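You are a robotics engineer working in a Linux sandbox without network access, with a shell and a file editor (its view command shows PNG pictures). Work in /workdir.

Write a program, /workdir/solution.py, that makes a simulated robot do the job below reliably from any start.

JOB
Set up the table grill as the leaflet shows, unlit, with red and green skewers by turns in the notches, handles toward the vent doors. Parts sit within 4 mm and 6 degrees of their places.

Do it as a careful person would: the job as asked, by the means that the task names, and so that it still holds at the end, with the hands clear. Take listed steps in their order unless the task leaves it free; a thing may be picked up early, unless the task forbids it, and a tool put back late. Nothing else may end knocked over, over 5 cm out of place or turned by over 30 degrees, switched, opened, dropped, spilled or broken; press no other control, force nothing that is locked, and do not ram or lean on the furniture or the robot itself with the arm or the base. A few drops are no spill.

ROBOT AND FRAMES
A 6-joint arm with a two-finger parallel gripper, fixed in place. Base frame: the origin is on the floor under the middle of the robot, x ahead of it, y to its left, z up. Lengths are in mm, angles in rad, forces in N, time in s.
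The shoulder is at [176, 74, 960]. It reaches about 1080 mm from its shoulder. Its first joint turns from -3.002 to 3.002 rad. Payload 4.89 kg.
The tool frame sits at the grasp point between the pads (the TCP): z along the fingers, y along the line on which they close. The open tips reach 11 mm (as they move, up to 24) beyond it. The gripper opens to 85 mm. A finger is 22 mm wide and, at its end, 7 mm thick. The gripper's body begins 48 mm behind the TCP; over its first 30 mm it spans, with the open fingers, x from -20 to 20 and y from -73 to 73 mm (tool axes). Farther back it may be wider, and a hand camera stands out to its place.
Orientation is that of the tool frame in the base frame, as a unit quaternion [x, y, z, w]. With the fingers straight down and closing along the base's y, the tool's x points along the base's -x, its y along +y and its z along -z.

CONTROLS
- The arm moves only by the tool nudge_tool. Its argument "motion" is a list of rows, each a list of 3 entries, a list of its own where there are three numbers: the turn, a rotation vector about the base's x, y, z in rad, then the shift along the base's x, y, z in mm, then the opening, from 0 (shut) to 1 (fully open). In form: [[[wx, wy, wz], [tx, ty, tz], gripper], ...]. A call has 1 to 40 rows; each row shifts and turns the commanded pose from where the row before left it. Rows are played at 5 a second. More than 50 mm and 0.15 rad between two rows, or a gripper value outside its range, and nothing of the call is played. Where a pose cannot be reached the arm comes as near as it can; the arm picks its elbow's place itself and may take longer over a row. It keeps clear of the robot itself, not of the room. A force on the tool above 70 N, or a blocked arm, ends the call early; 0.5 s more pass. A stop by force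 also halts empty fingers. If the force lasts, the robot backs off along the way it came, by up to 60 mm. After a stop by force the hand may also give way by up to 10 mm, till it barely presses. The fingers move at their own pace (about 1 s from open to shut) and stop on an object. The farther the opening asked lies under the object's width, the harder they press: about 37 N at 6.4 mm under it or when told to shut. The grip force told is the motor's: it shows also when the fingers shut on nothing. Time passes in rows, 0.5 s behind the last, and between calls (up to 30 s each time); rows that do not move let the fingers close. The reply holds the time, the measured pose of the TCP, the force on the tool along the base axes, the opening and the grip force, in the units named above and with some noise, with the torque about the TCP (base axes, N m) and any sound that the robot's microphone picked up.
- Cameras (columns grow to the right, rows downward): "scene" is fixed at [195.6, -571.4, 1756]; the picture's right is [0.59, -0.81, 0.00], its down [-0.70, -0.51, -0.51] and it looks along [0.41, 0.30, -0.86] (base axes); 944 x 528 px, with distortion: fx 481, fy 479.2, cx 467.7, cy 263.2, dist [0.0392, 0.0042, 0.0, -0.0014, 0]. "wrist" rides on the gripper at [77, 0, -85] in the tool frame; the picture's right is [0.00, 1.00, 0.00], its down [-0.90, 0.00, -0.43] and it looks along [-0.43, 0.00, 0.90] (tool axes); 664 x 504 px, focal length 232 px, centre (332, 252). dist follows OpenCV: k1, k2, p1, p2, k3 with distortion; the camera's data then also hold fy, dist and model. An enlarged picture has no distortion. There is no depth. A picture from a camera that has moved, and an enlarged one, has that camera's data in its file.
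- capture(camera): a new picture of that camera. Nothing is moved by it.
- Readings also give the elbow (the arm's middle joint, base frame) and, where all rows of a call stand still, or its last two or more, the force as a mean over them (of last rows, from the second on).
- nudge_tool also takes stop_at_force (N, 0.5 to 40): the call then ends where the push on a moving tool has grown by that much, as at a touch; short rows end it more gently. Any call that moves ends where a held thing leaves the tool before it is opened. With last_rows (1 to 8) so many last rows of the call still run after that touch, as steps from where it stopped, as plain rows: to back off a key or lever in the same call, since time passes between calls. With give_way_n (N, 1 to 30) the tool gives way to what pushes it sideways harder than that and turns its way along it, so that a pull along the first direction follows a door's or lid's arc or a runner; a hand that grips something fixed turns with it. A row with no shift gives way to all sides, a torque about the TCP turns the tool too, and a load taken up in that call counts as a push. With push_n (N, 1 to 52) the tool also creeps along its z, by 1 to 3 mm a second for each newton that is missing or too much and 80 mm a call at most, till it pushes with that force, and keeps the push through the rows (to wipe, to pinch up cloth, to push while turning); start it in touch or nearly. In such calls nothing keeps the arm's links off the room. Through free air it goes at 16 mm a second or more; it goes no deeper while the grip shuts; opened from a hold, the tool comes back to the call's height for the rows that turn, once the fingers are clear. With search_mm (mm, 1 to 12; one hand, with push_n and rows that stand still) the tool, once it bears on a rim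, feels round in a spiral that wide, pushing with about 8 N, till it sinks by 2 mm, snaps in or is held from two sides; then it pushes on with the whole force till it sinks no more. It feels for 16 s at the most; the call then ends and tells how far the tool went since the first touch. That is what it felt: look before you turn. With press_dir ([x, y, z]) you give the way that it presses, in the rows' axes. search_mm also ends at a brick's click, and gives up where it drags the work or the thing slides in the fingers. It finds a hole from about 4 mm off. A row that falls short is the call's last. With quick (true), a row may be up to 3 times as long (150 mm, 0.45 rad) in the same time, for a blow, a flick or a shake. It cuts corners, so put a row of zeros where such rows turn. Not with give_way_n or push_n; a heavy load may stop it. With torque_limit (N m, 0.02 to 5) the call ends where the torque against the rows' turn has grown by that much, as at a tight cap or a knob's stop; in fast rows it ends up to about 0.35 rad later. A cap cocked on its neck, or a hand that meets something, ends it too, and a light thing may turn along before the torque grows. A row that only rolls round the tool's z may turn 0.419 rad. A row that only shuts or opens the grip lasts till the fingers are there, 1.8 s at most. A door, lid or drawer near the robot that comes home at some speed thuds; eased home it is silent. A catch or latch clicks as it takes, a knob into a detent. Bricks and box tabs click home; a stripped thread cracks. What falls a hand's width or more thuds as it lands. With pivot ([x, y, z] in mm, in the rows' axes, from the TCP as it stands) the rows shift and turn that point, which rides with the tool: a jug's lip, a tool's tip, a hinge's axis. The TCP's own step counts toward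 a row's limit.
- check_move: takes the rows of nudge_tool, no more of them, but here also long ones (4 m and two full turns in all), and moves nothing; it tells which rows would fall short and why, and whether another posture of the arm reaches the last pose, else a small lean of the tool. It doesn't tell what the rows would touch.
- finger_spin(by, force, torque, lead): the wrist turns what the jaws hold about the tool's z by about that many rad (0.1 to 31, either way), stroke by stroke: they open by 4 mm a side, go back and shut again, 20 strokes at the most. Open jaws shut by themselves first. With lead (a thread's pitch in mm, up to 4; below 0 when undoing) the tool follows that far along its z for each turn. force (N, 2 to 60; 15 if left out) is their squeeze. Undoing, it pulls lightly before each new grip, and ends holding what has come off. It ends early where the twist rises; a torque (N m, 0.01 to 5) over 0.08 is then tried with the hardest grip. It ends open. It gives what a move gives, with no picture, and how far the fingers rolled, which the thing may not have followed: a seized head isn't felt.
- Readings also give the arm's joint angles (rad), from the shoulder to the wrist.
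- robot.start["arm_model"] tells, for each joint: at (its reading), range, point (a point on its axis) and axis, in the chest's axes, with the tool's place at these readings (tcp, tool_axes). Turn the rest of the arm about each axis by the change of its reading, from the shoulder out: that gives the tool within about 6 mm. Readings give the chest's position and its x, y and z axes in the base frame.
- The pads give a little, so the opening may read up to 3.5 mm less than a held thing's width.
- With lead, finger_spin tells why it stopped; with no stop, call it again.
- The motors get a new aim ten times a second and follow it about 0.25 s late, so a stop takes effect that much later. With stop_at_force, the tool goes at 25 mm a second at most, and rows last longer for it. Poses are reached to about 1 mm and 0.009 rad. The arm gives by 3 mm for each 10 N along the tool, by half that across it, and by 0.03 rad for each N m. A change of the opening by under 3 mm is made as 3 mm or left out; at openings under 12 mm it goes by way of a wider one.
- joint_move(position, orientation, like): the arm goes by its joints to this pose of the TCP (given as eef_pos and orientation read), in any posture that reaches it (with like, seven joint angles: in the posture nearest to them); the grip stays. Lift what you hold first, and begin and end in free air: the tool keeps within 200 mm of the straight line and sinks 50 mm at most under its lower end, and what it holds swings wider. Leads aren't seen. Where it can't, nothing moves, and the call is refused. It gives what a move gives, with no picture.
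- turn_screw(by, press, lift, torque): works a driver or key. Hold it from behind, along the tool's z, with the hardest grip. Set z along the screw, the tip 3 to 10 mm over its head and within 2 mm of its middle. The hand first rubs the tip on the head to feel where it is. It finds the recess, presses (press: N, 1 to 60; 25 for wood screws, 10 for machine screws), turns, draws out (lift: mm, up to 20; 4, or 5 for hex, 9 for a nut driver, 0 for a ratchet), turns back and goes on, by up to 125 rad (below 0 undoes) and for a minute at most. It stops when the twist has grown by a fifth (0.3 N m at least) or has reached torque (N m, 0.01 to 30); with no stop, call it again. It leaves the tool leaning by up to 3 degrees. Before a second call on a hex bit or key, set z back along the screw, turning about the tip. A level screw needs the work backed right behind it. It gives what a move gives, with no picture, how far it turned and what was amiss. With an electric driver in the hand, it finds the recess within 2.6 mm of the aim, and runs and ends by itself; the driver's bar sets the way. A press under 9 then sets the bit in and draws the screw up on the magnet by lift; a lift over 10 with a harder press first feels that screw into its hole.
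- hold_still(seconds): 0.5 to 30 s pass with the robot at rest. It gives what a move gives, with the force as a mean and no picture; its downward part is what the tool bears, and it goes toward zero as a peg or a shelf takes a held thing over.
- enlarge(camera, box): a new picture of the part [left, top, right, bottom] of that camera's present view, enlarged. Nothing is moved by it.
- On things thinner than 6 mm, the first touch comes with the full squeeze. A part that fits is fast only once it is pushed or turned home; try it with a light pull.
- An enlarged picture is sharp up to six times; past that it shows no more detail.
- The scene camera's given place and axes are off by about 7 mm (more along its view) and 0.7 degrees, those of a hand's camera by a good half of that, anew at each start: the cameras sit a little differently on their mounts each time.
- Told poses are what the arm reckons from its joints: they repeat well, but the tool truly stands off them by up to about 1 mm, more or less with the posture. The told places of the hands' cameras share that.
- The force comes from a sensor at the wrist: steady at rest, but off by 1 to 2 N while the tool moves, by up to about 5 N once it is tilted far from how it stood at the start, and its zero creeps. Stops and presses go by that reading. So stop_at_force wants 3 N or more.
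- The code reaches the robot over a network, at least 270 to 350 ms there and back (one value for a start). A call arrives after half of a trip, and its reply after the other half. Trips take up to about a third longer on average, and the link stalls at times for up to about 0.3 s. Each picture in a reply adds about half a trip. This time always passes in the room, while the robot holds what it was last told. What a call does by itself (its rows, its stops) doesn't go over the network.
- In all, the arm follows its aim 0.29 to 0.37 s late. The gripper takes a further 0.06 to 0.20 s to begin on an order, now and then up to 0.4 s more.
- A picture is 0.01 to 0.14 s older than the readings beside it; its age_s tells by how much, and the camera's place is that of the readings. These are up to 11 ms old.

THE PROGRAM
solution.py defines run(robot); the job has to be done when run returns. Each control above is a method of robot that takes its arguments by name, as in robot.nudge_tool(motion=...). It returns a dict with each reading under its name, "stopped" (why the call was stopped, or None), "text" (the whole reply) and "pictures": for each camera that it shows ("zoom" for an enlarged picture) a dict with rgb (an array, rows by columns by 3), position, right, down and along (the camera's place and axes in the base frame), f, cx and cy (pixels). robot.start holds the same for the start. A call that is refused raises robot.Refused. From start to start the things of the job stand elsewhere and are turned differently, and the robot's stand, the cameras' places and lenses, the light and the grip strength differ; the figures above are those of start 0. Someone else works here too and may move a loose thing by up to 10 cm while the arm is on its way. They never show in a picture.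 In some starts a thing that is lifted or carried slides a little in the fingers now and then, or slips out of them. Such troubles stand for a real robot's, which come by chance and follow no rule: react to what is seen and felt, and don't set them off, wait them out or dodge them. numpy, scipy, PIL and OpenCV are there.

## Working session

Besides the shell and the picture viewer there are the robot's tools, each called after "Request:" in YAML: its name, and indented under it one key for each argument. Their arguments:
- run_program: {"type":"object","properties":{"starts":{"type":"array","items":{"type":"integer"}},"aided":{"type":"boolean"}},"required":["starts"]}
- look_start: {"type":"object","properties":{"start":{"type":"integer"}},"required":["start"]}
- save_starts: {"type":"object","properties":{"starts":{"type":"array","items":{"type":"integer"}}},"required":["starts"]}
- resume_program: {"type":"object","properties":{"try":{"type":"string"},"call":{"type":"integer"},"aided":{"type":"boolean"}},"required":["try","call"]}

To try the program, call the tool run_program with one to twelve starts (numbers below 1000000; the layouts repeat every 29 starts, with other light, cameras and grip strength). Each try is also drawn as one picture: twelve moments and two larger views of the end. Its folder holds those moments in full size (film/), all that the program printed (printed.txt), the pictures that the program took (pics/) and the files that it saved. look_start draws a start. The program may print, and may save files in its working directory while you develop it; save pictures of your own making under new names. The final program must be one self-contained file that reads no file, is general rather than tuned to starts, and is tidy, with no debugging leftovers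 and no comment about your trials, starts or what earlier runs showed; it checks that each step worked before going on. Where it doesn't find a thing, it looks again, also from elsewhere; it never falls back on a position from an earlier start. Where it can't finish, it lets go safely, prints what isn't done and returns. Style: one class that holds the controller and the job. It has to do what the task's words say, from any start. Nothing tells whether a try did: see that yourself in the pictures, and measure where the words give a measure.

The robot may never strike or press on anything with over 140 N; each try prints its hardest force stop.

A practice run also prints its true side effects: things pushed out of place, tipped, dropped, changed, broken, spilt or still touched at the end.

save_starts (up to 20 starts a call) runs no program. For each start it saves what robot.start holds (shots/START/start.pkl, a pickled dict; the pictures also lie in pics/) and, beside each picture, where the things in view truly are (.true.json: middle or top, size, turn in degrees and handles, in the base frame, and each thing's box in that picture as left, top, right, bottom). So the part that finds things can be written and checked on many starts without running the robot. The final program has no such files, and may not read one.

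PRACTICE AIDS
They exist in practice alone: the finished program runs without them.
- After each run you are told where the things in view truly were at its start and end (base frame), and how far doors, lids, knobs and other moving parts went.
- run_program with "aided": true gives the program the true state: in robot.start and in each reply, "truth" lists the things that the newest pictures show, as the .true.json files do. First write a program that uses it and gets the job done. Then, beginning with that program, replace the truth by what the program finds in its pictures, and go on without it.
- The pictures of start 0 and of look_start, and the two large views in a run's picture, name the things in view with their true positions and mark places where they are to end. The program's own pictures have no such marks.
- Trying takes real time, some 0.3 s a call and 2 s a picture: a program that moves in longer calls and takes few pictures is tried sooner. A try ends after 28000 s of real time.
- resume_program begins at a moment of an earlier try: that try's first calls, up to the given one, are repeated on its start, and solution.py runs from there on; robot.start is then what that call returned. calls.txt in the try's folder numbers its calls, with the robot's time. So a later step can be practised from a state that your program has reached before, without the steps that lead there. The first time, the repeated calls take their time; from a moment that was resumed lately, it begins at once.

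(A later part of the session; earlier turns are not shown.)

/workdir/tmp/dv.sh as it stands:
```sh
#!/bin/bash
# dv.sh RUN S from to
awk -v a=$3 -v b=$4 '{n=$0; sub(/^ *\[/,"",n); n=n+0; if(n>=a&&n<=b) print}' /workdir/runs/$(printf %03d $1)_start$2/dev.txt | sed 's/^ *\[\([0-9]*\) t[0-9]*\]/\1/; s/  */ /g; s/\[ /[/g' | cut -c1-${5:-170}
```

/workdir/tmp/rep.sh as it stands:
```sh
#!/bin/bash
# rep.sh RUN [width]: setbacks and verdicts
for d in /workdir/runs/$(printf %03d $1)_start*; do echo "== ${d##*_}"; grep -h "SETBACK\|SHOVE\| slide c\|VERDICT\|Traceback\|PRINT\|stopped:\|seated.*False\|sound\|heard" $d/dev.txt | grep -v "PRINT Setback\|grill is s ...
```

Request:
run_program:
  starts: [58,60,62,64,65,66,68,69,70,72,75,76]
  aided: true

```text
start 58: the program ran to its end; ended at 1082 s after 511 calls; force stops 0; side effects: none; picture: runs/022_start58/film.png
truly, at the start (base frame, mm): table grill middle [721.0, -339.0, 803.0], turned -135.0 degrees; ash pan middle [1051.0, -77.0, 759.0], turned 168.0 degrees; fire grate middle [891.0, -170.0, 759.0], turned -45.0 degrees; glaze pot middle [751.0, -55.0, 774.0], turned -132.0 degrees; charcoal log middle [467.0, -368.0, 761.0], turned 177.0 degrees; charcoal log middle [422.0, -413.0, 761.0], turned 177.0 degrees; charcoal log middle [376.0, -458.0, 761.0], turned 177.0 degrees; charcoal log middle [331.0, -503.0, 761.0], turned 177.0 degrees; vent door middle [877.0, 108.0, 747.0], turned -161.0 degrees; vent door middle [857.0, 11.0, 753.0], turned -135.0 degrees; notched rail middle [585.0, -203.0, 759.0], turned -135.0 degrees; notched rail middle [613.0, -231.0, 759.0], turned -135.0 degrees; tuna skewer middle [647.0, -501.0, 758.0], turned -131.0 degrees; leek skewer middle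 [504.0, -573.0, 758.0], turned -135.0 degrees; tuna skewer middle [572.0, -505.0, 758.0], turned -135.0 degrees; leek skewer middle [470.0, -607.0, 758.0], turned -135.0 degrees
truly, at the end (base frame, mm): table grill middle [721.0, -339.0, 803.0], turned -135.0 degrees; ash pan middle [704.0, -322.0, 787.0], turned 44.0 degrees; fire grate middle [704.0, -321.0, 809.0], turned -135.0 degrees; glaze pot middle [780.0, -399.0, 840.0], turned -170.0 degrees; charcoal log middle [759.0, -294.0, 816.0], turned 140.0 degrees; charcoal log middle [677.0, -377.0, 816.0], turned 140.0 degrees; charcoal log middle [730.0, -266.0, 816.0], turned 140.0 degrees; charcoal log middle [648.0, -348.0, 816.0], turned 140.0 degrees; vent door middle [682.0, -215.0, 800.0], turned -135.0 degrees; vent door middle [597.0, -300.0, 801.0], turned -135.0 degrees; notched rail middle [670.0, -289.0, 859.0], turned -135.0 degrees; notched rail middle [737.0, -354.0, 859.0], turned -135.0 degrees; tuna skewer middle [648.0, -347.0, 864.0], turned -135.0 degrees; leek skewer middle [729.0, -266.0, 864.0], turned -135.0 degrees; tuna skewer middle [754.0, -238.0, 864.0], turned -135.0 degrees; leek skewer middle [675.0, -319.0, 864.0], turned -135.0 degrees

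start 60: the program ran to its end; ended at 1145 s after 494 calls; force stops 0; side effects: none; picture: runs/022_start60/film.png
truly, at the start (base frame, mm): table grill middle [615.0, -374.0, 803.0], turned -135.0 degrees; ash pan middle [935.0, -67.0, 759.0], turned 16.0 degrees; fire grate middle [785.0, -205.0, 759.0], turned -45.0 degrees; glaze pot middle [610.0, -97.0, 774.0], turned -66.0 degrees; charcoal log middle [361.0, -403.0, 761.0], turned -164.0 degrees; charcoal log middle [315.0, -448.0, 761.0], turned -164.0 degrees; charcoal log middle [270.0, -494.0, 761.0], turned -164.0 degrees; charcoal log middle [225.0, -539.0, 761.0], turned -164.0 degrees; vent door middle [796.0, 82.0, 746.0], turned 60.0 degrees; vent door middle [696.0, -38.0, 775.0], turned -135.0 degrees; notched rail middle [479.0, -238.0, 759.0], turned -135.0 degrees; notched rail middle [507.0, -266.0, 759.0], turned -135.0 degrees; tuna skewer middle [528.0, -540.0, 758.0], turned -136.0 degrees; leek skewer middle [398.0, -609.0, 758.0], turned -135.0 degrees; tuna skewer middle [466.0, -541.0, 758.0], turned -135.0 degrees; leek skewer middle [364.0, -643.0, 758.0], turned -135.0 degrees
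truly, at the end (base frame, mm): table grill middle [615.0, -374.0, 803.0], turned -135.0 degrees; ash pan middle [597.0, -357.0, 787.0], turned 45.0 degrees; fire grate middle [598.0, -357.0, 809.0], turned -135.0 degrees; glaze pot middle [675.0, -433.0, 840.0], turned -79.0 degrees; charcoal log middle [654.0, -329.0, 816.0], turned 139.0 degrees; charcoal log middle [571.0, -412.0, 816.0], turned 139.0 degrees; charcoal log middle [624.0, -302.0, 816.0], turned 139.0 degrees; charcoal log middle [542.0, -384.0, 816.0], turned 139.0 degrees; vent door middle [491.0, -335.0, 800.0], turned -135.0 degrees; vent door middle [576.0, -251.0, 800.0], turned -135.0 degrees; notched rail middle [565.0, -324.0, 859.0], turned -135.0 degrees; notched rail middle [631.0, -390.0, 859.0], turned -135.0 degrees; tuna skewer middle [542.0, -382.0, 864.0], turned -135.0 degrees; leek skewer middle [623.0, -301.0, 864.0], turned -135.0 degrees; tuna skewer middle [649.0, -274.0, 864.0], turned -135.0 degrees; leek skewer middle [569.0, -355.0, 864.0], turned -135.0 degrees

start 62: the program ran to its end; ended at 1238 s after 526 calls; force stops 0; side effects: none; picture: runs/022_start62/film.png
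truly, at the start (base frame, mm): table grill middle [719.0, -210.0, 803.0], turned -134.0 degrees; ash pan middle [978.0, 90.0, 759.0], turned 178.0 degrees; fire grate middle [889.0, -82.0, 759.0], turned 132.0 degrees; glaze pot middle [732.0, 79.0, 774.0], turned -114.0 degrees; charcoal log middle [465.0, -244.0, 761.0], turned 173.0 degrees; charcoal log middle [421.0, -290.0, 761.0], turned 173.0 degrees; charcoal log middle [377.0, -337.0, 761.0], turned 173.0 degrees; charcoal log middle [333.0, -383.0, 761.0], turned 173.0 degrees; vent door middle [844.0, 222.0, 747.0], turned -128.0 degrees; vent door middle [748.0, 131.0, 747.0], turned 174.0 degrees; notched rail middle [579.0, -77.0, 759.0], turned -134.0 degrees; notched rail middle [626.0, -88.0, 759.0], turned 47.0 degrees; tuna skewer middle [607.0, -345.0, 758.0], turned -134.0 degrees; leek skewer middle [507.0, -449.0, 758.0], turned -134.0 degrees; tuna skewer middle [574.0, -379.0, 758.0], turned -134.0 degrees; leek skewer middle [474.0, -483.0, 758.0], turned -134.0 degrees
truly, at the end (base frame, mm): table grill middle [719.0, -210.0, 803.0], turned -134.0 degrees; ash pan middle [701.0, -193.0, 787.0], turned -133.0 degrees; fire grate middle [701.0, -193.0, 809.0], turned -134.0 degrees; glaze pot middle [779.0, -267.0, 840.0], turned -149.0 degrees; charcoal log middle [757.0, -164.0, 816.0], turned 139.0 degrees; charcoal log middle [676.0, -249.0, 816.0], turned 139.0 degrees; charcoal log middle [725.0, -137.0, 816.0], turned 139.0 degrees; charcoal log middle [646.0, -221.0, 816.0], turned 139.0 degrees; vent door middle [677.0, -87.0, 800.0], turned -134.0 degrees; vent door middle [594.0, -173.0, 800.0], turned -134.0 degrees; notched rail middle [668.0, -160.0, 859.0], turned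 -134.0 degrees; notched rail middle [734.0, -225.0, 859.0], turned 46.0 degrees; tuna skewer middle [646.0, -219.0, 864.0], turned -134.0 degrees; leek skewer middle [725.0, -136.0, 864.0], turned -134.0 degrees; tuna skewer middle [750.0, -108.0, 864.0], turned -134.0 degrees; leek skewer middle [672.0, -191.0, 864.0], turned -134.0 degrees

start 64: the program ran to its end; ended at 1185 s after 503 calls; force stops 0; side effects: none; picture: runs/022_start64/film.png
truly, at the start (base frame, mm): table grill middle [758.0, 125.0, 803.0], turned -92.0 degrees; ash pan middle [823.0, 545.0, 759.0], turned -172.0 degrees; fire grate middle [764.0, 383.0, 759.0], turned 175.0 degrees; glaze pot middle [567.0, 325.0, 774.0], turned -92.0 degrees; charcoal log middle [591.0, -70.0, 761.0], turned -129.0 degrees; charcoal log middle [589.0, -134.0, 761.0], turned -129.0 degrees; charcoal log middle [587.0, -198.0, 761.0], turned -129.0 degrees; charcoal log middle [585.0, -262.0, 761.0], turned -129.0 degrees; vent door middle [606.0, 564.0, 757.0], turned 164.0 degrees; vent door middle [582.0, 381.0, 753.0], turned 177.0 degrees; notched rail middle [550.0, 94.0, 759.0], turned 92.0 degrees; notched rail middle [605.0, 130.0, 759.0], turned -92.0 degrees; tuna skewer middle [764.0, -50.0, 758.0], turned -92.0 degrees; leek skewer middle [759.0, -194.0, 758.0], turned -92.0 degrees; tuna skewer middle [762.0, -98.0, 758.0], turned -92.0 degrees; leek skewer middle [758.0, -242.0, 758.0], turned -92.0 degrees
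truly, at the end (base frame, mm): table grill middle [758.0, 125.0, 803.0], turned -92.0 degrees; ash pan middle [734.0, 126.0, 787.0], turned -91.0 degrees; fire grate middle [733.0, 126.0, 809.0], turned 88.0 degrees; glaze pot middle [842.0, 122.0, 840.0], turned -127.0 degrees; charcoal log middle [756.0, 184.0, 816.0], turned -71.0 degrees; charcoal log middle [751.0, 66.0, 816.0], turned -71.0 degrees; charcoal log middle [715.0, 185.0, 816.0], turned -71.0 degrees; charcoal log middle [712.0, 68.0, 816.0], turned -71.0 degrees; vent door middle [641.0, 69.0, 800.0], turned -92.0 degrees; vent door middle [645.0, 189.0, 801.0], turned -92.0 degrees; notched rail middle [686.0, 127.0, 859.0], turned -92.0 degrees; notched rail middle [780.0, 123.0, 859.0], turned -92.0 degrees; tuna skewer middle [709.0, 69.0, 864.0], turned -93.0 degrees; leek skewer middle [713.0, 183.0, 864.0], turned -93.0 degrees; tuna skewer middle [714.0, 221.0, 864.0], turned -93.0 degrees; leek skewer middle [711.0, 107.0, 864.0], turned -93.0 degrees

start 65: the program ran to its end; ended at 1330 s after 548 calls; force stops 0; side effects: none; picture: runs/022_start65/film.png
truly, at the start (base frame, mm): table grill middle [483.0, 654.0, 803.0], turned -45.0 degrees; ash pan middle [195.0, 986.0, 759.0], turned 72.0 degrees; fire grate middle [372.0, 841.0, 759.0], turned -137.0 degrees; glaze pot middle [164.0, 653.0, 770.0], turned 64.0 degrees; charcoal log middle [511.0, 399.0, 761.0], turned -111.0 degrees; charcoal log middle [556.0, 354.0, 761.0], turned -111.0 degrees; charcoal log middle [601.0, 309.0, 761.0], turned -111.0 degrees; charcoal log middle [647.0, 263.0, 761.0], turned -111.0 degrees; vent door middle [123.0, 742.0, 760.0], turned -140.0 degrees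; vent door middle [253.0, 690.0, 753.0], turned -103.0 degrees; notched rail middle [347.0, 518.0, 759.0], turned -45.0 degrees; notched rail middle [375.0, 546.0, 759.0], turned -45.0 degrees; tuna skewer middle [615.0, 538.0, 758.0], turned -45.0 degrees; leek skewer middle [717.0, 436.0, 758.0], turned -45.0 degrees; tuna skewer middle [640.0, 494.0, 758.0], turned -37.0 degrees; leek skewer middle [796.0, 444.0, 758.0], turned 126.0 degrees
truly, at the end (base frame, mm): table grill middle [483.0, 654.0, 803.0], turned -45.0 degrees; ash pan middle [466.0, 637.0, 787.0], turned -45.0 degrees; fire grate middle [465.0, 636.0, 809.0], turned -45.0 degrees; glaze pot middle [542.0, 713.0, 840.0], turned 42.0 degrees; charcoal log middle [439.0, 692.0, 816.0], turned -137.0 degrees; charcoal log middle [521.0, 609.0, 816.0], turned -137.0 degrees; charcoal log middle [411.0, 664.0, 816.0], turned -137.0 degrees; charcoal log middle [493.0, 581.0, 816.0], turned -137.0 degrees; vent door middle [443.0, 531.0, 800.0], turned -45.0 degrees; vent door middle [360.0, 615.0, 800.0], turned -45.0 degrees; notched rail middle [433.0, 605.0, 859.0], turned -45.0 degrees; notched rail middle [499.0, 670.0, 859.0], turned -46.0 degrees; tuna skewer middle [490.0, 581.0, 864.0], turned -45.0 degrees; leek skewer middle [410.0, 662.0, 864.0], turned -45.0 degrees; tuna skewer middle [383.0, 689.0, 864.0], turned -45.0 degrees; leek skewer middle [517.0, 554.0, 864.0], turned -45.0 degrees

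start 66: the program ran to its end; ended at 1103 s after 499 calls; force stops 0; side effects: none; picture: runs/022_start66/film.png
truly, at the start (base frame, mm): table grill middle [410.0, 650.0, 803.0], turned -45.0 degrees; ash pan middle [147.0, 981.0, 759.0], turned 59.0 degrees; fire grate middle [240.0, 820.0, 759.0], turned 45.0 degrees; glaze pot middle [147.0, 642.0, 774.0], turned -54.0 degrees; charcoal log middle [438.0, 396.0, 761.0], turned -94.0 degrees; charcoal log middle [484.0, 351.0, 761.0], turned -94.0 degrees; charcoal log middle [529.0, 305.0, 761.0], turned -94.0 degrees; charcoal log middle [574.0, 260.0, 761.0], turned -94.0 degrees; vent door middle [-39.0, 866.0, 745.0], turned 27.0 degrees; vent door middle [-5.0, 754.0, 751.0], turned 73.0 degrees; notched rail middle [274.0, 514.0, 759.0], turned -45.0 degrees; notched rail middle [302.0, 542.0, 759.0], turned -45.0 degrees; tuna skewer middle [542.0, 535.0, 758.0], turned -45.0 degrees; leek skewer middle [644.0, 433.0, 758.0], turned -45.0 degrees; tuna skewer middle [576.0, 501.0, 758.0], turned -45.0 degrees; leek skewer middle [678.0, 399.0, 758.0], turned -45.0 degrees
truly, at the end (base frame, mm): table grill middle [410.0, 650.0, 803.0], turned -45.0 degrees; ash pan middle [393.0, 632.0, 787.0], turned -45.0 degrees; fire grate middle [392.0, 633.0, 809.0], turned -45.0 degrees; glaze pot middle [469.0, 709.0, 840.0], turned -73.0 degrees; charcoal log middle [365.0, 687.0, 816.0], turned -125.0 degrees; charcoal log middle [448.0, 606.0, 816.0], turned -125.0 degrees; charcoal log middle [338.0, 660.0, 816.0], turned -125.0 degrees; charcoal log middle [419.0, 577.0, 816.0], turned -125.0 degrees; vent door middle [286.0, 611.0, 800.0], turned -45.0 degrees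; vent door middle [370.0, 527.0, 800.0], turned -45.0 degrees; notched rail middle [360.0, 600.0, 859.0], turned -45.0 degrees; notched rail middle [425.0, 665.0, 859.0], turned -45.0 degrees; tuna skewer middle [418.0, 577.0, 864.0], turned -45.0 degrees; leek skewer middle [336.0, 657.0, 864.0], turned -45.0 degrees; tuna skewer middle [309.0, 684.0, 864.0], turned -45.0 degrees; leek skewer middle [390.0, 604.0, 864.0], turned -45.0 degrees

start 68: the program ran to its end; ended at 1171 s after 538 calls; force stops 0; side effects: none; picture: runs/022_start68/film.png
truly, at the start (base frame, mm): table grill middle [544.0, -304.0, 803.0], turned -135.0 degrees; ash pan middle [854.0, -65.0, 759.0], turned 151.0 degrees; fire grate middle [714.0, -134.0, 759.0], turned -45.0 degrees; glaze pot middle [573.0, -42.0, 774.0], turned -135.0 degrees; charcoal log middle [290.0, -332.0, 761.0], turned 175.0 degrees; charcoal log middle [245.0, -378.0, 761.0], turned 175.0 degrees; charcoal log middle [199.0, -423.0, 761.0], turned 175.0 degrees; charcoal log middle [154.0, -468.0, 761.0], turned 175.0 degrees; vent door middle [748.0, 110.0, 753.0], turned 157.0 degrees; vent door middle [626.0, 32.0, 775.0], turned -135.0 degrees; notched rail middle [408.0, -168.0, 759.0], turned -135.0 degrees; notched rail middle [436.0, -196.0, 759.0], turned -135.0 degrees; tuna skewer middle [429.0, -436.0, 758.0], turned -135.0 degrees; leek skewer middle [327.0, -538.0, 758.0], turned -135.0 degrees; tuna skewer middle [395.0, -470.0, 758.0], turned -135.0 degrees; leek skewer middle [293.0, -572.0, 758.0], turned -135.0 degrees
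truly, at the end (base frame, mm): table grill middle [544.0, -304.0, 803.0], turned -135.0 degrees; ash pan middle [527.0, -287.0, 787.0], turned 45.0 degrees; fire grate middle [527.0, -286.0, 809.0], turned -135.0 degrees; glaze pot middle [603.0, -363.0, 840.0], turned -154.0 degrees; charcoal log middle [582.0, -260.0, 816.0], turned 143.0 degrees; charcoal log middle [501.0, -342.0, 816.0], turned 143.0 degrees; charcoal log middle [554.0, -230.0, 816.0], turned 143.0 degrees; charcoal log middle [471.0, -313.0, 816.0], turned 135.0 degrees; vent door middle [421.0, -264.0, 800.0], turned -135.0 degrees; vent door middle [505.0, -180.0, 800.0], turned -135.0 degrees; notched rail middle [494.0, -254.0, 859.0], turned -135.0 degrees; notched rail middle [560.0, -319.0, 859.0], turned -135.0 degrees; tuna skewer middle [472.0, -312.0, 864.0], turned -135.0 degrees; leek skewer middle [552.0, -231.0, 864.0], turned -135.0 degrees; tuna skewer middle [578.0, -203.0, 864.0], turned -135.0 degrees; leek skewer middle [498.0, -285.0, 864.0], turned -135.0 degrees

start 69: the program did not end by itself; ended at 50 s after 22 calls; force stops 0; side effects: none; picture: runs/022_start69/film.png
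truly, at the start (base frame, mm): table grill middle [623.0, -436.0, 803.0], turned -135.0 degrees; ash pan middle [921.0, -138.0, 759.0], turned 127.0 degrees; fire grate middle [792.0, -266.0, 759.0], turned -45.0 degrees; glaze pot middle [645.0, -193.0, 774.0], turned 153.0 degrees; charcoal log middle [368.0, -465.0, 761.0], turned -165.0 degrees; charcoal log middle [323.0, -511.0, 761.0], turned -165.0 degrees; charcoal log middle [278.0, -556.0, 761.0], turned -165.0 degrees; charcoal log middle [233.0, -602.0, 761.0], turned -165.0 degrees; vent door middle [750.0, -5.0, 747.0], turned -102.0 degrees; vent door middle [749.0, -86.0, 761.0], turned -34.0 degrees; notched rail middle [485.0, -281.0, 759.0], turned 39.0 degrees; notched rail middle [514.0, -329.0, 759.0], turned -135.0 degrees; tuna skewer middle [508.0, -569.0, 758.0], turned -135.0 degrees; leek skewer middle [406.0, -671.0, 758.0], turned -135.0 degrees; tuna skewer middle [474.0, -603.0, 758.0], turned -135.0 degrees; leek skewer middle [372.0, -705.0, 758.0], turned -135.0 degrees
truly, at the end (base frame, mm): table grill middle [623.0, -436.0, 803.0], turned -135.0 degrees; ash pan middle [921.0, -138.0, 759.0], turned 127.0 degrees; fire grate middle [792.0, -266.0, 759.0], turned -45.0 degrees; glaze pot middle [645.0, -193.0, 774.0], turned 153.0 degrees; charcoal log middle [368.0, -465.0, 761.0], turned -165.0 degrees; charcoal log middle [323.0, -511.0, 761.0], turned -165.0 degrees; charcoal log middle [278.0, -556.0, 761.0], turned -165.0 degrees; charcoal log middle [233.0, -602.0, 761.0], turned -165.0 degrees; vent door middle [750.0, -5.0, 747.0], turned -102.0 degrees; vent door middle [749.0, -86.0, 761.0], turned -34.0 degrees; notched rail middle [485.0, -281.0, 759.0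], turned 39.0 degrees; notched rail middle [514.0, -329.0, 759.0], turned -135.0 degrees; tuna skewer middle [508.0, -569.0, 758.0], turned -135.0 degrees; leek skewer middle [406.0, -671.0, 758.0], turned -135.0 degrees; tuna skewer middle [474.0, -603.0, 758.0], turned -135.0 degrees; leek skewer middle [372.0, -705.0, 758.0], turned -135.0 degrees

start 70: the program ran to its end; ended at 1058 s after 501 calls; force stops 0; side effects: none; picture: runs/022_start70/film.png
truly, at the start (base frame, mm): table grill middle [580.0, -410.0, 803.0], turned -135.0 degrees; ash pan middle [845.0, -145.0, 759.0], turned -45.0 degrees; fire grate middle [801.0, -296.0, 759.0], turned -36.0 degrees; glaze pot middle [574.0, -164.0, 774.0], turned -41.0 degrees; charcoal log middle [325.0, -438.0, 761.0], turned 154.0 degrees; charcoal log middle [280.0, -484.0, 761.0], turned 154.0 degrees; charcoal log middle [235.0, -529.0, 761.0], turned 154.0 degrees; charcoal log middle [190.0, -574.0, 761.0], turned 154.0 degrees; vent door middle [844.0, 7.0, 745.0], turned 162.0 degrees; vent door middle [629.0, -58.0, 747.0], turned -74.0 degrees; notched rail middle [443.0, -274.0, 759.0], turned -135.0 degrees; notched rail middle [472.0, -302.0, 759.0], turned -135.0 degrees; tuna skewer middle [465.0, -542.0, 758.0], turned -135.0 degrees; leek skewer middle [363.0, -644.0, 758.0], turned -135.0 degrees; tuna skewer middle [431.0, -576.0, 758.0], turned -135.0 degrees; leek skewer middle [329.0, -678.0, 758.0], turned -135.0 degrees
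truly, at the end (base frame, mm): table grill middle [580.0, -410.0, 803.0], turned -135.0 degrees; ash pan middle [562.0, -393.0, 787.0], turned -135.0 degrees; fire grate middle [562.0, -392.0, 809.0], turned -135.0 degrees; glaze pot middle [639.0, -469.0, 840.0], turned -63.0 degrees; charcoal log middle [618.0, -366.0, 816.0], turned 142.0 degrees; charcoal log middle [535.0, -448.0, 816.0], turned 142.0 degrees; charcoal log middle [590.0, -335.0, 816.0], turned 142.0 degrees; charcoal log middle [507.0, -419.0, 816.0], turned 142.0 degrees; vent door middle [541.0, -286.0, 800.0], turned -135.0 degrees; vent door middle [456.0, -371.0, 800.0], turned -135.0 degrees; notched rail middle [529.0, -359.0, 859.0], turned -135.0 degrees; notched rail middle [596.0, -425.0, 859.0], turned -135.0 degrees; tuna skewer middle [507.0, -417.0, 864.0], turned -135.0 degrees; leek skewer middle [587.0, -336.0, 864.0], turned -135.0 degrees; tuna skewer middle [614.0, -309.0, 864.0], turned -135.0 degrees; leek skewer middle [534.0, -391.0, 864.0], turned -135.0 degrees

start 72: the program ran to its end; ended at 932 s after 462 calls; force stops 0; side effects: none; picture: runs/022_start72/film.png
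truly, at the start (base frame, mm): table grill middle [583.0, -414.0, 803.0], turned -134.0 degrees; ash pan middle [861.0, -101.0, 759.0], turned -73.0 degrees; fire grate middle [750.0, -242.0, 759.0], turned -44.0 degrees; glaze pot middle [607.0, -152.0, 774.0], turned -134.0 degrees; charcoal log middle [329.0, -446.0, 761.0], turned -165.0 degrees; charcoal log middle [284.0, -492.0, 761.0], turned -165.0 degrees; charcoal log middle [240.0, -538.0, 761.0], turned -165.0 degrees; charcoal log middle [195.0, -584.0, 761.0], turned -165.0 degrees; vent door middle [743.0, 53.0, 745.0], turned -75.0 degrees; vent door middle [659.0, -77.0, 775.0], turned -134.0 degrees; notched rail middle [445.0, -280.0, 759.0], turned -134.0 degrees; notched rail middle [449.0, -337.0, 759.0], turned -126.0 degrees; tuna skewer middle [470.0, -548.0, 758.0], turned -134.0 degrees; leek skewer middle [369.0, -651.0, 758.0], turned -134.0 degrees; tuna skewer middle [436.0, -582.0, 758.0], turned -134.0 degrees; leek skewer middle [336.0, -686.0, 758.0], turned -134.0 degrees
truly, at the end (base frame, mm): table grill middle [583.0, -414.0, 803.0], turned -134.0 degrees; ash pan middle [564.0, -396.0, 787.0], turned -134.0 degrees; fire grate middle [565.0, -397.0, 809.0], turned -134.0 degrees; glaze pot middle [642.0, -472.0, 840.0], turned -148.0 degrees; charcoal log middle [621.0, -369.0, 816.0], turned 136.0 degrees; charcoal log middle [539.0, -452.0, 816.0], turned 136.0 degrees; charcoal log middle [590.0, -342.0, 816.0], turned 136.0 degrees; charcoal log middle [510.0, -425.0, 816.0], turned 136.0 degrees; vent door middle [458.0, -377.0, 800.0], turned -134.0 degrees; vent door middle [542.0, -290.0, 800.0], turned -134.0 degrees; notched rail middle [532.0, -364.0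, 859.0], turned -134.0 degrees; notched rail middle [599.0, -428.0, 859.0], turned -134.0 degrees; tuna skewer middle [510.0, -423.0, 864.0], turned -134.0 degrees; leek skewer middle [589.0, -340.0, 864.0], turned -134.0 degrees; tuna skewer middle [615.0, -313.0, 864.0], turned -134.0 degrees; leek skewer middle [536.0, -395.0, 864.0], turned -134.0 degrees

start 75: the program ran to its end; ended at 1441 s after 708 calls; force stops 0; side effects: none; picture: runs/022_start75/film.png
truly, at the start (base frame, mm): table grill middle [675.0, -398.0, 803.0], turned -138.0 degrees; ash pan middle [1010.0, -219.0, 759.0], turned 133.0 degrees; fire grate middle [854.0, -238.0, 759.0], turned -48.0 degrees; glaze pot middle [704.0, -162.0, 774.0], turned 117.0 degrees; charcoal log middle [420.0, -413.0, 761.0], turned 166.0 degrees; charcoal log middle [372.0, -455.0, 761.0], turned 166.0 degrees; charcoal log middle [324.0, -498.0, 761.0], turned 166.0 degrees; charcoal log middle [277.0, -541.0, 761.0], turned 166.0 degrees; vent door middle [797.0, 9.0, 750.0], turned -3.0 degrees; vent door middle [750.0, -70.0, 755.0], turned 112.0 degrees; notched rail middle [546.0, -255.0, 759.0], turned -138.0 degrees; notched rail middle [573.0, -284.0, 759.0], turned -138.0 degrees; tuna skewer middle [553.0, -524.0, 758.0], turned -138.0 degrees; leek skewer middle [482.0, -659.0, 758.0], turned -129.0 degrees; tuna skewer middle [517.0, -556.0, 758.0], turned -138.0 degrees; leek skewer middle [410.0, -652.0, 758.0], turned -138.0 degrees
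truly, at the end (base frame, mm): table grill middle [675.0, -398.0, 803.0], turned -138.0 degrees; ash pan middle [659.0, -380.0, 787.0], turned 42.0 degrees; fire grate middle [659.0, -380.0, 809.0], turned -139.0 degrees; glaze pot middle [704.0, -162.0, 774.0], turned 117.0 degrees; charcoal log middle [716.0, -356.0, 816.0], turned 116.0 degrees; charcoal log middle [629.0, -435.0, 816.0], turned 116.0 degrees; charcoal log middle [688.0, -326.0, 816.0], turned 116.0 degrees; charcoal log middle [602.0, -404.0, 816.0], turned 116.0 degrees; vent door middle [643.0, -272.0, 800.0], turned -138.0 degrees; vent door middle [554.0, -352.0, 801.0], turned -138.0 degrees; notched rail middle [538.0, -220.0, 746.0], turned -138.0 degrees; notched rail middle [690.0, -415.0, 859.0], turned -138.0 degrees; tuna skewer middle [553.0, -524.0, 758.0], turned -138.0 degrees; leek skewer middle [482.0, -659.0, 758.0], turned -129.0 degrees; tuna skewer middle [517.0, -556.0, 758.0], turned -138.0 degrees; leek skewer middle [410.0, -652.0, 758.0], turned -138.0 degrees

start 76: the program ran to its end; ended at 1469 s after 649 calls; force stops 0; side effects: none; picture: runs/022_start76/film.png
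truly, at the start (base frame, mm): table grill middle [694.0, -512.0, 803.0], turned -137.0 degrees; ash pan middle [997.0, -270.0, 759.0], turned 132.0 degrees; fire grate middle [871.0, -351.0, 759.0], turned -47.0 degrees; glaze pot middle [684.0, -215.0, 770.0], turned -120.0 degrees; charcoal log middle [438.0, -530.0, 761.0], turned 174.0 degrees; charcoal log middle [391.0, -573.0, 761.0], turned 174.0 degrees; charcoal log middle [344.0, -616.0, 761.0], turned 174.0 degrees; charcoal log middle [297.0, -660.0, 761.0], turned 174.0 degrees; vent door middle [883.0, -85.0, 760.0], turned -168.0 degrees; vent door middle [808.0, -114.0, 747.0], turned -68.0 degrees; notched rail middle [563.0, -370.0, 759.0], turned -137.0 degrees; notched rail middle [590.0, -400.0, 759.0], turned -137.0 degrees; tuna skewer middle [573.0, -640.0, 758.0], turned -137.0 degrees; leek skewer middle [467.0, -737.0, 758.0], turned -137.0 degrees; tuna skewer middle [537.0, -672.0, 758.0], turned -137.0 degrees; leek skewer middle [431.0, -769.0, 758.0], turned -137.0 degrees
truly, at the end (base frame, mm): table grill middle [694.0, -512.0, 803.0], turned -137.0 degrees; ash pan middle [677.0, -495.0, 787.0], turned -138.0 degrees; fire grate middle [677.0, -494.0, 809.0], turned -137.0 degrees; glaze pot middle [751.0, -573.0, 840.0], turned -129.0 degrees; charcoal log middle [734.0, -470.0, 816.0], turned 141.0 degrees; charcoal log middle [647.0, -549.0, 816.0], turned 141.0 degrees; charcoal log middle [706.0, -441.0, 816.0], turned 141.0 degrees; charcoal log middle [620.0, -519.0, 816.0], turned 141.0 degrees; vent door middle [660.0, -387.0, 800.0], turned -137.0 degrees; vent door middle [571.0, -468.0, 801.0], turned -137.0 degrees; notched rail middle [645.0, -461.0,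 859.0], turned -138.0 degrees; notched rail middle [709.0, -529.0, 859.0], turned -137.0 degrees; tuna skewer middle [621.0, -518.0, 864.0], turned -137.0 degrees; leek skewer middle [704.0, -440.0, 864.0], turned -137.0 degrees; tuna skewer middle [733.0, -415.0, 864.0], turned -137.0 degrees; leek skewer middle [648.0, -492.0, 864.0], turned -137.0 degrees
```

```bash
cd /workdir && bash tmp/rep.sh 22 170 | grep -v "SHOVE red skewer 4\|stopped: stopped in row .*held thing left"; tail -20 runs/022_start69/printed.txt; tail -5 runs/022_start69/calls.txt; cat runs/022_start69/dev.txt
```

```text
== start58
448 SHOVE red skewer 3.2 [164.7 109.05 10. 0. 0. 3.92] [164.7 109.05 10. 0. 0. 28.92] lean 10
VERDICT ash 0.5 fir 0.9 log 0.9 log 0.6 log 0.9 log 0.8 ven 0.3 ven 0.7 rai 0.7 rai 0.8 gla 1.5 red 2.5[0.3, -2.3, 1.0] gre 1.0 gre 1.4 red 1.0
== start60
431 SHOVE red skewer 3.0 [178.77 101.89 10. 0. -0. -0.97] [178.77 101.89 10. 0. -0. 24.03] lean 10
VERDICT ash 0.7 fir 0.7 log 1.5 log 0.6 log 0.9 log 0.8 ven 1.0 ven 0.3 rai 0.7 rai 0.4 gla 1.5 red 1.2 gre 1.0 gre 1.0 red 1.0
== start62
103 SETBACK the fingers touched something on their way down
464 SETBACK the red skewer slipped out of the fingers
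VERDICT ash 0.2 fir 0.5 log 1.6 log 0.7 log 1.9 log 0.9 ven 0.3 t4 ven 0.9 t4 rai 0.9 rai 1.0 gla 0.4 red 2.4[-0.2, -2.1, 1.0] gre 1.5 gre 1.6 red 1.2
== start64
VERDICT ash 0.9 fir 0.8 log 1.5 log 1.1 log 1.0 log 0.7 ven 1.0 ven 0.7 rai 1.0 rai 0.8 gla 1.4 red 1.5 gre 1.3 gre 1.1 red 1.6
== start65
466 SETBACK the fingers touched something on their way down
VERDICT ash 1.0 fir 0.8 log 0.9 log 1.2 log 1.2 log 1.4 ven 1.6 ven 0.9 t4 rai 1.1 rai 1.5 gla 1.1 red 1.0 gre 1.0 red 1.0 gre 1.0
== start66
VERDICT ash 0.4 fir 1.2 log 1.0 log 0.9 log 1.2 log 0.7 ven 0.6 t4 ven 1.7 rai 0.5 rai 0.8 gla 1.0 red 1.7 gre 1.7 gre 1.5 red 1.0
== start68
53 SETBACK the fingers didn't get the fire grate
164 SETBACK the log slipped out of the fingers
499 SETBACK the green skewer slipped out of the fingers
VERDICT ash 1.0 fir 0.6 log 1.1 log 1.5 log 1.2 log 0.7 ven 0.6 ven 1.1 rai 0.5 rai 0.9 gla 1.2 red 1.4 gre 1.1 gre 1.1 red 1.4
== start69
== start70
27 SETBACK the fingers touched something on their way down
VERDICT ash 1.0 fir 0.5 log 1.3 log 1.0 log 2.2[-2.1, -0.5, -0.5] log 0.5 ven 0.9 t4 ven 0.9 rai 1.1 rai 0.2 gla 1.5 red 1.3 gre 1.2 gre 1.3 red 1.1
== start72
VERDICT ash 1.6 fir 0.6 log 1.0 log 0.7 log 1.7 log 0.9 ven 0.7 ven 0.7 rai 1.3 rai 0.5 gla 0.5 red 1.9 gre 1.8 gre 1.5 red 1.1
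== start75
145 SETBACK the log has moved
353 heard: thud
353 SETBACK the rail slipped out of the fingers
441 SETBACK the rail doesn't go in
672 SETBACK the rail isn't where it was
698 SETBACK found no way to take the rail
 PRINT Not in place: rail, glaze pot, red skewer, green skewer, red skewer, green skewer, red skewer, green skewer
VERDICT ash 1.3 fir 1.4 log 1.7 log 2.5[0.9, 2.3, -0.5] log 0.7 log 1.4 ven 0.9 ven 1.4 rai 1.6 rai ? gla ?
== start76
73 SETBACK the fingers didn't get the fire grate
171 SETBACK the fire grate doesn't go in
211 seated fire grate 1 False 0.6 [-0.16 -8.82 -0.07 -0.01 -0.01 0.07]
365 seated vent door 1 False 0.73 [ 0.15 4.43 1.24 6.52 0. -0.09]
VERDICT ash 1.2 fir 0.7 log 0.8 log 1.7 log 1.3 log 1.4 ven 0.7 ven 1.2 rai 0.9 rai 1.7 gla 1.1 red 1.4 gre 1.5 gre 1.7 red 1.7
18 43.6 s enlarge
19 46.7 s nudge_tool
20 47.0 s enlarge
21 49.9 s nudge_tool
22 50.1 s enlarge
[12 t31] INSTALL ash pan [0. 0.]
```

```bash
cd /workdir && ls -la runs/022_start69 runs/022_start69/pics | head -60; cat tmp/t15.py | head -50; cat src/dev_base.py; free -m
```

```text
runs/022_start69:
total 1588
drwxr-xr-x  4 agent agent    4096 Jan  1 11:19 .
drwxr-xr-x 77 agent agent    4096 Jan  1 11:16 ..
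-rw-r--r--  1 agent agent     440 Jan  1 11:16 cal.pkl
-rw-r--r--  1 agent agent     416 Jan  1  1970 calls.txt
-rw-r--r--  1 agent agent      33 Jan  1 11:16 dev.txt
drwxr-xr-x  2 agent agent    4096 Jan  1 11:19 film
-rw-r--r--  1 agent agent 1495880 Jan  1  1970 film.png
drwxr-xr-x  2 agent agent    4096 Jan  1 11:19 pics
-rw-r--r--  1 agent agent       0 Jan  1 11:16 printed.txt
-rw-r--r--  1 agent agent     895 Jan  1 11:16 snap0012.pkl
-rw-r--r--  1 agent agent   90197 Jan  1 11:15 solution.py

runs/022_start69/pics:
total 6996
drwxr-xr-x 2 agent agent   4096 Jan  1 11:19 .
drwxr-xr-x 4 agent agent   4096 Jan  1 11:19 ..
-rw-r--r-- 1 agent agent    272 Jan  1  1970 000_scene.json
-rw-r--r-- 1 agent agent 650360 Jan  1  1970 000_scene.png
-rw-r--r-- 1 agent agent    194 Jan  1  1970 000_wrist.json
-rw-r--r-- 1 agent agent 552005 Jan  1  1970 000_wrist.png
-rw-r--r-- 1 agent agent    199 Jan  1  1970 003_zoom.json
-rw-r--r-- 1 agent agent 553225 Jan  1  1970 003_zoom.png
-rw-r--r-- 1 agent agent    197 Jan  1  1970 005_zoom.json
-rw-r--r-- 1 agent agent 561310 Jan  1  1970 005_zoom.png
-rw-r--r-- 1 agent agent    195 Jan  1  1970 008_zoom.json
-rw-r--r-- 1 agent agent 529270 Jan  1  1970 008_zoom.png
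-rw-r--r-- 1 agent agent    197 Jan  1  1970 011_zoom.json
-rw-r--r-- 1 agent agent 530028 Jan  1  1970 011_zoom.png
-rw-r--r-- 1 agent agent    200 Jan  1  1970 014_zoom.json
-rw-r--r-- 1 agent agent 527517 Jan  1  1970 014_zoom.png
-rw-r--r-- 1 agent agent    195 Jan  1  1970 017_zoom.json
-rw-r--r-- 1 agent agent 510347 Jan  1  1970 017_zoom.png
-rw-r--r-- 1 agent agent    195 Jan  1  1970 019_zoom.json
-rw-r--r-- 1 agent agent 527700 Jan  1  1970 019_zoom.png
-rw-r--r-- 1 agent agent    197 Jan  1  1970 022_zoom.json
-rw-r--r-- 1 agent agent 520193 Jan  1  1970 022_zoom.png
-rw-r--r-- 1 agent agent    197 Jan  1  1970 024_zoom.json
-rw-r--r-- 1 agent agent 534666 Jan  1  1970 024_zoom.png
-rw-r--r-- 1 agent agent    198 Jan  1  1970 027_zoom.json
-rw-r--r-- 1 agent agent 544263 Jan  1  1970 027_zoom.png
-rw-r--r-- 1 agent agent    197 Jan  1  1970 029_zoom.json
-rw-r--r-- 1 agent agent 535160 Jan  1  1970 029_zoom.png
exec(open('dev.py').read())
def restore(run,s,n):
    d=pickle.load(open(rdir(run,s)+f'/snap{n:04d}.pkl','rb')); j=GrillJob(Fake(s)); j.grill,j.mount,j.biases=d['grill'],d['mount'],d['biases']
    for k,f,st,u in d['things']:
        t=j.record(k,f); t.step=None if st is None else STEPS[st]; t.sure=u; j.things.append(t)
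    log=pickle.load(open(rdir(run,s)+'/log.pkl','rb')); off=log[0][2].get('first',0)
    j.note([r for a,b,r in log[:n-off] if 'eef_pos' in r][-1]); return j
if __name__=='__main__':
    j=restore(9,10,128); th=[t for t in j.things if t.kind=='vent door' and not t.step][0]
    p=j.staging(th,STEPS[7],j.others(th)); goal=raised(th.frame@p.grip.taken,65)
    hub = j.grill @ shift(0, -60, CRUISE + 90) @ turn("z", 90) @ DOWN
    print(posture(j.tool,j.shoulder).roll,posture(goal,j.shoulder).roll,j.route(j.tool,hub) is None,j.route(hub,goal) is None)
    C=hand_model(85).corners
    for way in crossings(hub,goal):
        way=[raised(q,max(0,j.grill[2,3]+CRUISE-carry(q,C)[:,2].min())) for q in way]
        print([None if a is None else (round(a.roll,1),round(a.bend,1)) for a in [posture(q,j.shoulder) for q in way[::max(1,len(way)//8)]+way[-1:]]])


# ======== DEV
import pickle, time, json, traceback
np.set_printoptions(suppress=True,precision=2,linewidth=200)
def six(T): return np.r_[T[:3,3],np.degrees(spin(np.eye(4),T))].round(2)
class Spy:
    def __init__(s,robot):
        s.robot=robot; s.start=robot.start; s.Refused=robot.Refused; s.n=0; s.truth=robot.start.get('truth'); s.last=robot.start; s.log=[]
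    def __getattr__(s,name):
        f=getattr(s.robot,name)
        def call(**kw):
            r=f(**kw); s.n+=1
            if r.get('truth'): s.truth=r['truth']
            if 'eef_pos' in r: s.last=r
            s.log.append((name,kw,{k:v for k,v in r.items() if k!='pictures'}))
            if r.get("stopped") and "as was asked" not in r["stopped"]: say('    [%d] stopped:'%s.n,r['stopped'][:110],r.get('contact_force'),r.get('ft_torque'))
            for l in r['text'].split('\n'):
                if 'sound' in l.lower() or 'heard' in l.lower(): say('    [%d]'%s.n,l)
            return r
        return call
    def save(s): pickle.dump(s.log,open('log.pkl','wb'))
LOG=open('dev.txt','w')
def say(*a): LOG.write(' '.join(map(str,a))+chr(10)); LOG.flush()
               total        used        free      shared  buff/cache   available
Mem:            3984         298        3770          13          78        3685
Swap:              0           0           0
```

```bash
cd /workdir && bash tmp/dv.sh 22 75 325 710 175 | grep -v "regard\|^[0-9]* grill\|approach" | awk '{k=$0; sub(/^[0-9]+/,"",k); if(k!=p)print; p=k}' | head -90
```

```text
328 picked width 11.9 cmd 0.0 N 37.5
339 lower True 14.4 went [-0.5 -0.1 -12.2] F [-1.1, -0.1, 0.3] thing [-0.07 47.44 100.14 0.13 -0.14 -0.04]
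344 seated rail 1 True 0.79 [0.07 0.14 -0.01 -0. -0. -0.24]
344 INSTALL rail [0. -46.5]
344 plan c2.9 w12 lean 0/0 roll -1.5/-1.5 in 10.0 out 3.8@22 lift 0 at [0.31 -168.23 -0. ]
352 picked width 11.9 cmd 0.0 N 37.3
 [353] stopped: stopped in row 5: the held thing left the tool; the commanded pose is now the measured one [-1.0, 0.4, -1.0] [-0.05, -0.13, 0.01]
 [353] heard: thud
353 SETBACK the rail slipped out of the fingers
353 INSTALL rail [0. -46.5]
364 stock green:0.81 red s:0.79 green:0.76 red s:0.75 green:0.72 red s:0.69 rail:0.64 glaze:0.64
368 locate [0.4 -195.98 -8.73 9.35 -0.07 -0.75] 0.63
368 plan c3.1 w12 lean 9/0 roll -1.4/-1.5 in 7.2 out 3.8@22 lift 0 at [0.4 -195.98 -8.73]
376 picked width 12.5 cmd 0.0 N 38.3
387 lower True 15.2 went [0.8 -0. -7.5] F [-1.3, 0.7, -1.6] thing [0.37 -46.15 105.53 0.01 -0.07 0.11]
388 lower True 7.7 went [-0.1 -0.1 -0.1] F [-1.5, -0.4, 0.2] thing [0.31 -46.22 105.43 0.01 -0.07 0.11]
401 lower True 15.2 went [-0.8 -0.3 -7.8] F [-0.7, 0.5, 1.1] thing [-1.03 -46.58 105.11 0.07 -0.43 -0.21]
402 lower True 7.4 went [0.4 -0.1 -0.1] F [-1.0, 0.1, 0.7] thing [-0.68 -46.93 105.03 -0.25 -0.31 -0.07]
415 lower True 14.5 went [-0.5 0.2 -2.4] F [-0.9, 1.0, -0.4] thing [-0.9 -45.61 109.7 0.18 -0.29 0.33]
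424 lower True 15.3 went [-0.3 -0. -7.2] F [-0.8, 0.1, 0.5] thing [0.4 -46.76 105.85 0.02 -0.76 -0.11]
425 lower True 8.1 went [0.4 -0.1 -0.1] F [-0.5, 0.9, 0.5] thing [0.53 -46.8 105.79 0.04 -0.4 -0.1 ]
438 lower True 15.2 went [-0.4 0.2 -9.2] F [-0.8, -0.1, 0.4] thing [-1.72 -46.39 103.9 -0.24 -0.2 0.16]
439 lower False 6.0 went [0.3 0. -0. ] F [-1.8, 2.8, 10.8] thing [-1.65 -46.28 103.96 -0.12 0.13 0.06]
441 SETBACK the rail doesn't go in
441 INSTALL rail [0. -46.5]
445 lower False 25 went [-0.4 0.5 -24.8] F [-1.0, 0.7, -0.2] thing [0.73 -196.11 -8.38 8.63 -0.24 -0.61]
453 locate [4.82 -190.79 -8.39 13.81 -0.16 -0.34] 0.64
453 plan c3.1 w12 lean 14/0 roll -1.4/-1.5 in 7.5 out 3.8@22 lift 0 at [4.82 -190.79 -8.39]
461 picked width 12.5 cmd 0.0 N 37.6
472 lower True 15.3 went [0.1 0.7 -4.2] F [-1.4, 0.3, -2.1] thing [-0.24 -46.53 108.86 0.2 0.04 0.13]
483 lower True 15.3 went [0.5 0.2 -7.3] F [-0.5, 0.2, -0.2] thing [-0.96 -46.65 105.55 0.29 0.48 0.15]
484 lower True 8.0 went [-0.1 0.1 -0.1] F [-0.6, 0.3, 0.0] thing [-0.97 -46.57 105.47 0.21 0.27 0.15]
495 lower True 15.5 went [0.2 -0.3 -4.9] F [-1.7, 0.4, -2.3] thing [-0. -45.87 108.69 0.11 0.04 0.09]
506 lower True 14.4 went [0. -0.4 -2.9] F [-1.5, 0.8, -1.5] thing [-0.52 -45.88 108.81 -0.04 0.34 -0.24]
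513 lower True 15.1 went [0.6 0. -6.3] F [-1.6, 0.5, -2.0] thing [-1.74 -45.94 106.44 0.21 0.27 -0.32]
514 lower True 8.8 went [-0.5 0. -1. ] F [-1.5, 0.4, 0.0] thing [-2.47 -45.87 105.38 0.22 0.63 -0.2 ]
515 SETBACK the rail doesn't go in
515 INSTALL rail [0. -46.5]
519 lower True 25 went [0.2 0.1 -20.4] F [-0.9, 0.6, -1.8] thing [4.75 -191.23 -3.78 13.24 -0.04 -0.64]
527 locate [-4.58 -191.59 -8.81 -1.05 -0.06 0. ] 0.61
527 plan c3.3 w12 lean 1/0 roll -1.4/-1.5 in 5.6 out 3.8@22 lift 0 at [-4.58 -191.59 -8.81]
535 picked width 11.9 cmd 0.0 N 37.7
546 lower True 14.6 went [0.2 0.1 -5. ] F [-1.8, 1.0, -0.7] thing [-0.77 -45.98 107.71 -0.36 0.17 -0.08]
555 lower True 14.7 went [-0. 0.1 -8.9] F [-0.8, 0.0, 0.0] thing [-1.13 -47.22 103.71 -0.13 0.71 -0.04]
556 lower False 5.8 went [-0.1 0.1 0. ] F [-2.8, 1.3, 9.8] thing [-1.06 -47.21 103.72 -0.21 0.5 -0.05]
568 lower True 14.9 went [0. -0.4 -3.1] F [-1.6, 0.8, -0.6] thing [-1.15 -45.04 109.52 0.26 0.07 -0.24]
575 lower True 15.1 went [0.3 0.2 -7.3] F [-1.1, 0.6, -0.3] thing [0.13 -46.08 105.55 -0.11 0.56 -0.02]
576 lower True 7.8 went [-0.1 -0. 0. ] F [-0.9, 0.0, -0.1] thing [0.22 -46.1 105.58 -0.13 0.2 -0.02]
587 lower True 15.3 went [0.5 0.2 -8.1] F [-2.4, 1.0, -0.4] thing [-1.34 -46.32 104.83 0.08 0.74 -0. ]
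588 lower True 7.2 went [-0.1 0.1 -0.1] F [-1.7, 0.4, 0.2] thing [-1.28 -46.27 104.76 -0.04 0.42 -0.01]
589 SETBACK the rail doesn't go in
589 INSTALL rail [0. -46.5]
593 lower False 25 went [0.3 0. -25. ] F [-1.5, 0.8, -1.9] thing [-5.26 -191.42 -8.66 -1.32 0.5 0.11]
601 locate [-6.17 -187.19 -8.9 9.8 -0.05 0.01] 0.6
601 plan c3.2 w12 lean 10/0 roll -1.4/-1.5 in 6.8 out 3.8@22 lift 0 at [-6.17 -187.19 -8.9 ]
609 picked width 12.5 cmd 0.0 N 37.6
620 lower True 15.3 went [-0. 0.1 -4.1] F [-1.3, 0.1, -2.9] thing [-0.18 -46.01 109.05 0.16 0.14 -0.25]
631 lower True 15.8 went [0.3 0.1 -7.5] F [-1.1, 0.5, -0.2] thing [-0.41 -46.47 106.05 -0.15 0.58 -0.16]
632 lower True 8.3 went [-0.1 -0.1 -0. ] F [-0.9, 0.7, 0.3] thing [-0.47 -46.3 106.06 0.21 0.56 -0.01]
637 lower True 15.6 went [-0.2 -0.1 -4.9] F [-1.4, 0.8, -2.2] thing [-0.81 -45.2 108.46 -0.01 -0.12 -0.15]
646 lower True 15.3 went [0.1 0.4 -7.7] F [-1.3, 0.3, -0.2] thing [1.08 -45.87 105.35 0.22 0.55 -0.19]
647 lower True 7.6 went [-0.6 0. 0.2] F [-0.9, -0.4, -0.1] thing [0.58 -45.89 105.57 0.13 0.33 -0.2 ]
654 lower True 15.9 went [0.4 0.2 -8.3] F [-1.2, 0.3, -0.2] thing [-0.99 -46.04 105.32 0.08 0.49 -0.06]
655 lower True 7.6 went [-0.1 0.1 0. ] F [-1.0, 0.2, -0.2] thing [-1. -45.95 105.35 -0. 0.27 -0.03]
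656 SETBACK the rail doesn't go in
656 INSTALL rail [0. -46.5]
660 lower True 25 went [-0. 0.3 -18.2] F [-1.6, 1.0, -0.1] thing [-9.38 -186.9 -2.53 9.59 -0.03 -0.01]
672 locate [-110.02 -247.18 5.67 0.84 0.44 3.17] 0.4
672 SETBACK the rail isn't where it was
672 INSTALL rail [0. -46.5]
682 stock red s:0.73 green:0.72 green:0.72 green:0.71 red s:0.71 red s:0.69 glaze:0.63
688 search_grill []
694 search_grill [(array([1.67, 50.57, 81.12, -1.67, 1.72, 179.33]), np.float64(0.65))]
698 locate [-11.81 39. 77.87 10.93 -0.7 -0.18] 0.45
698 SETBACK found no way to take the rail
698 INSTALL rail [0. -46.5]
706 locate [4.04 57.84 75.53 -1.44 -3.68 -0.09] 0.83
706 SETBACK found no way to take the rail
```

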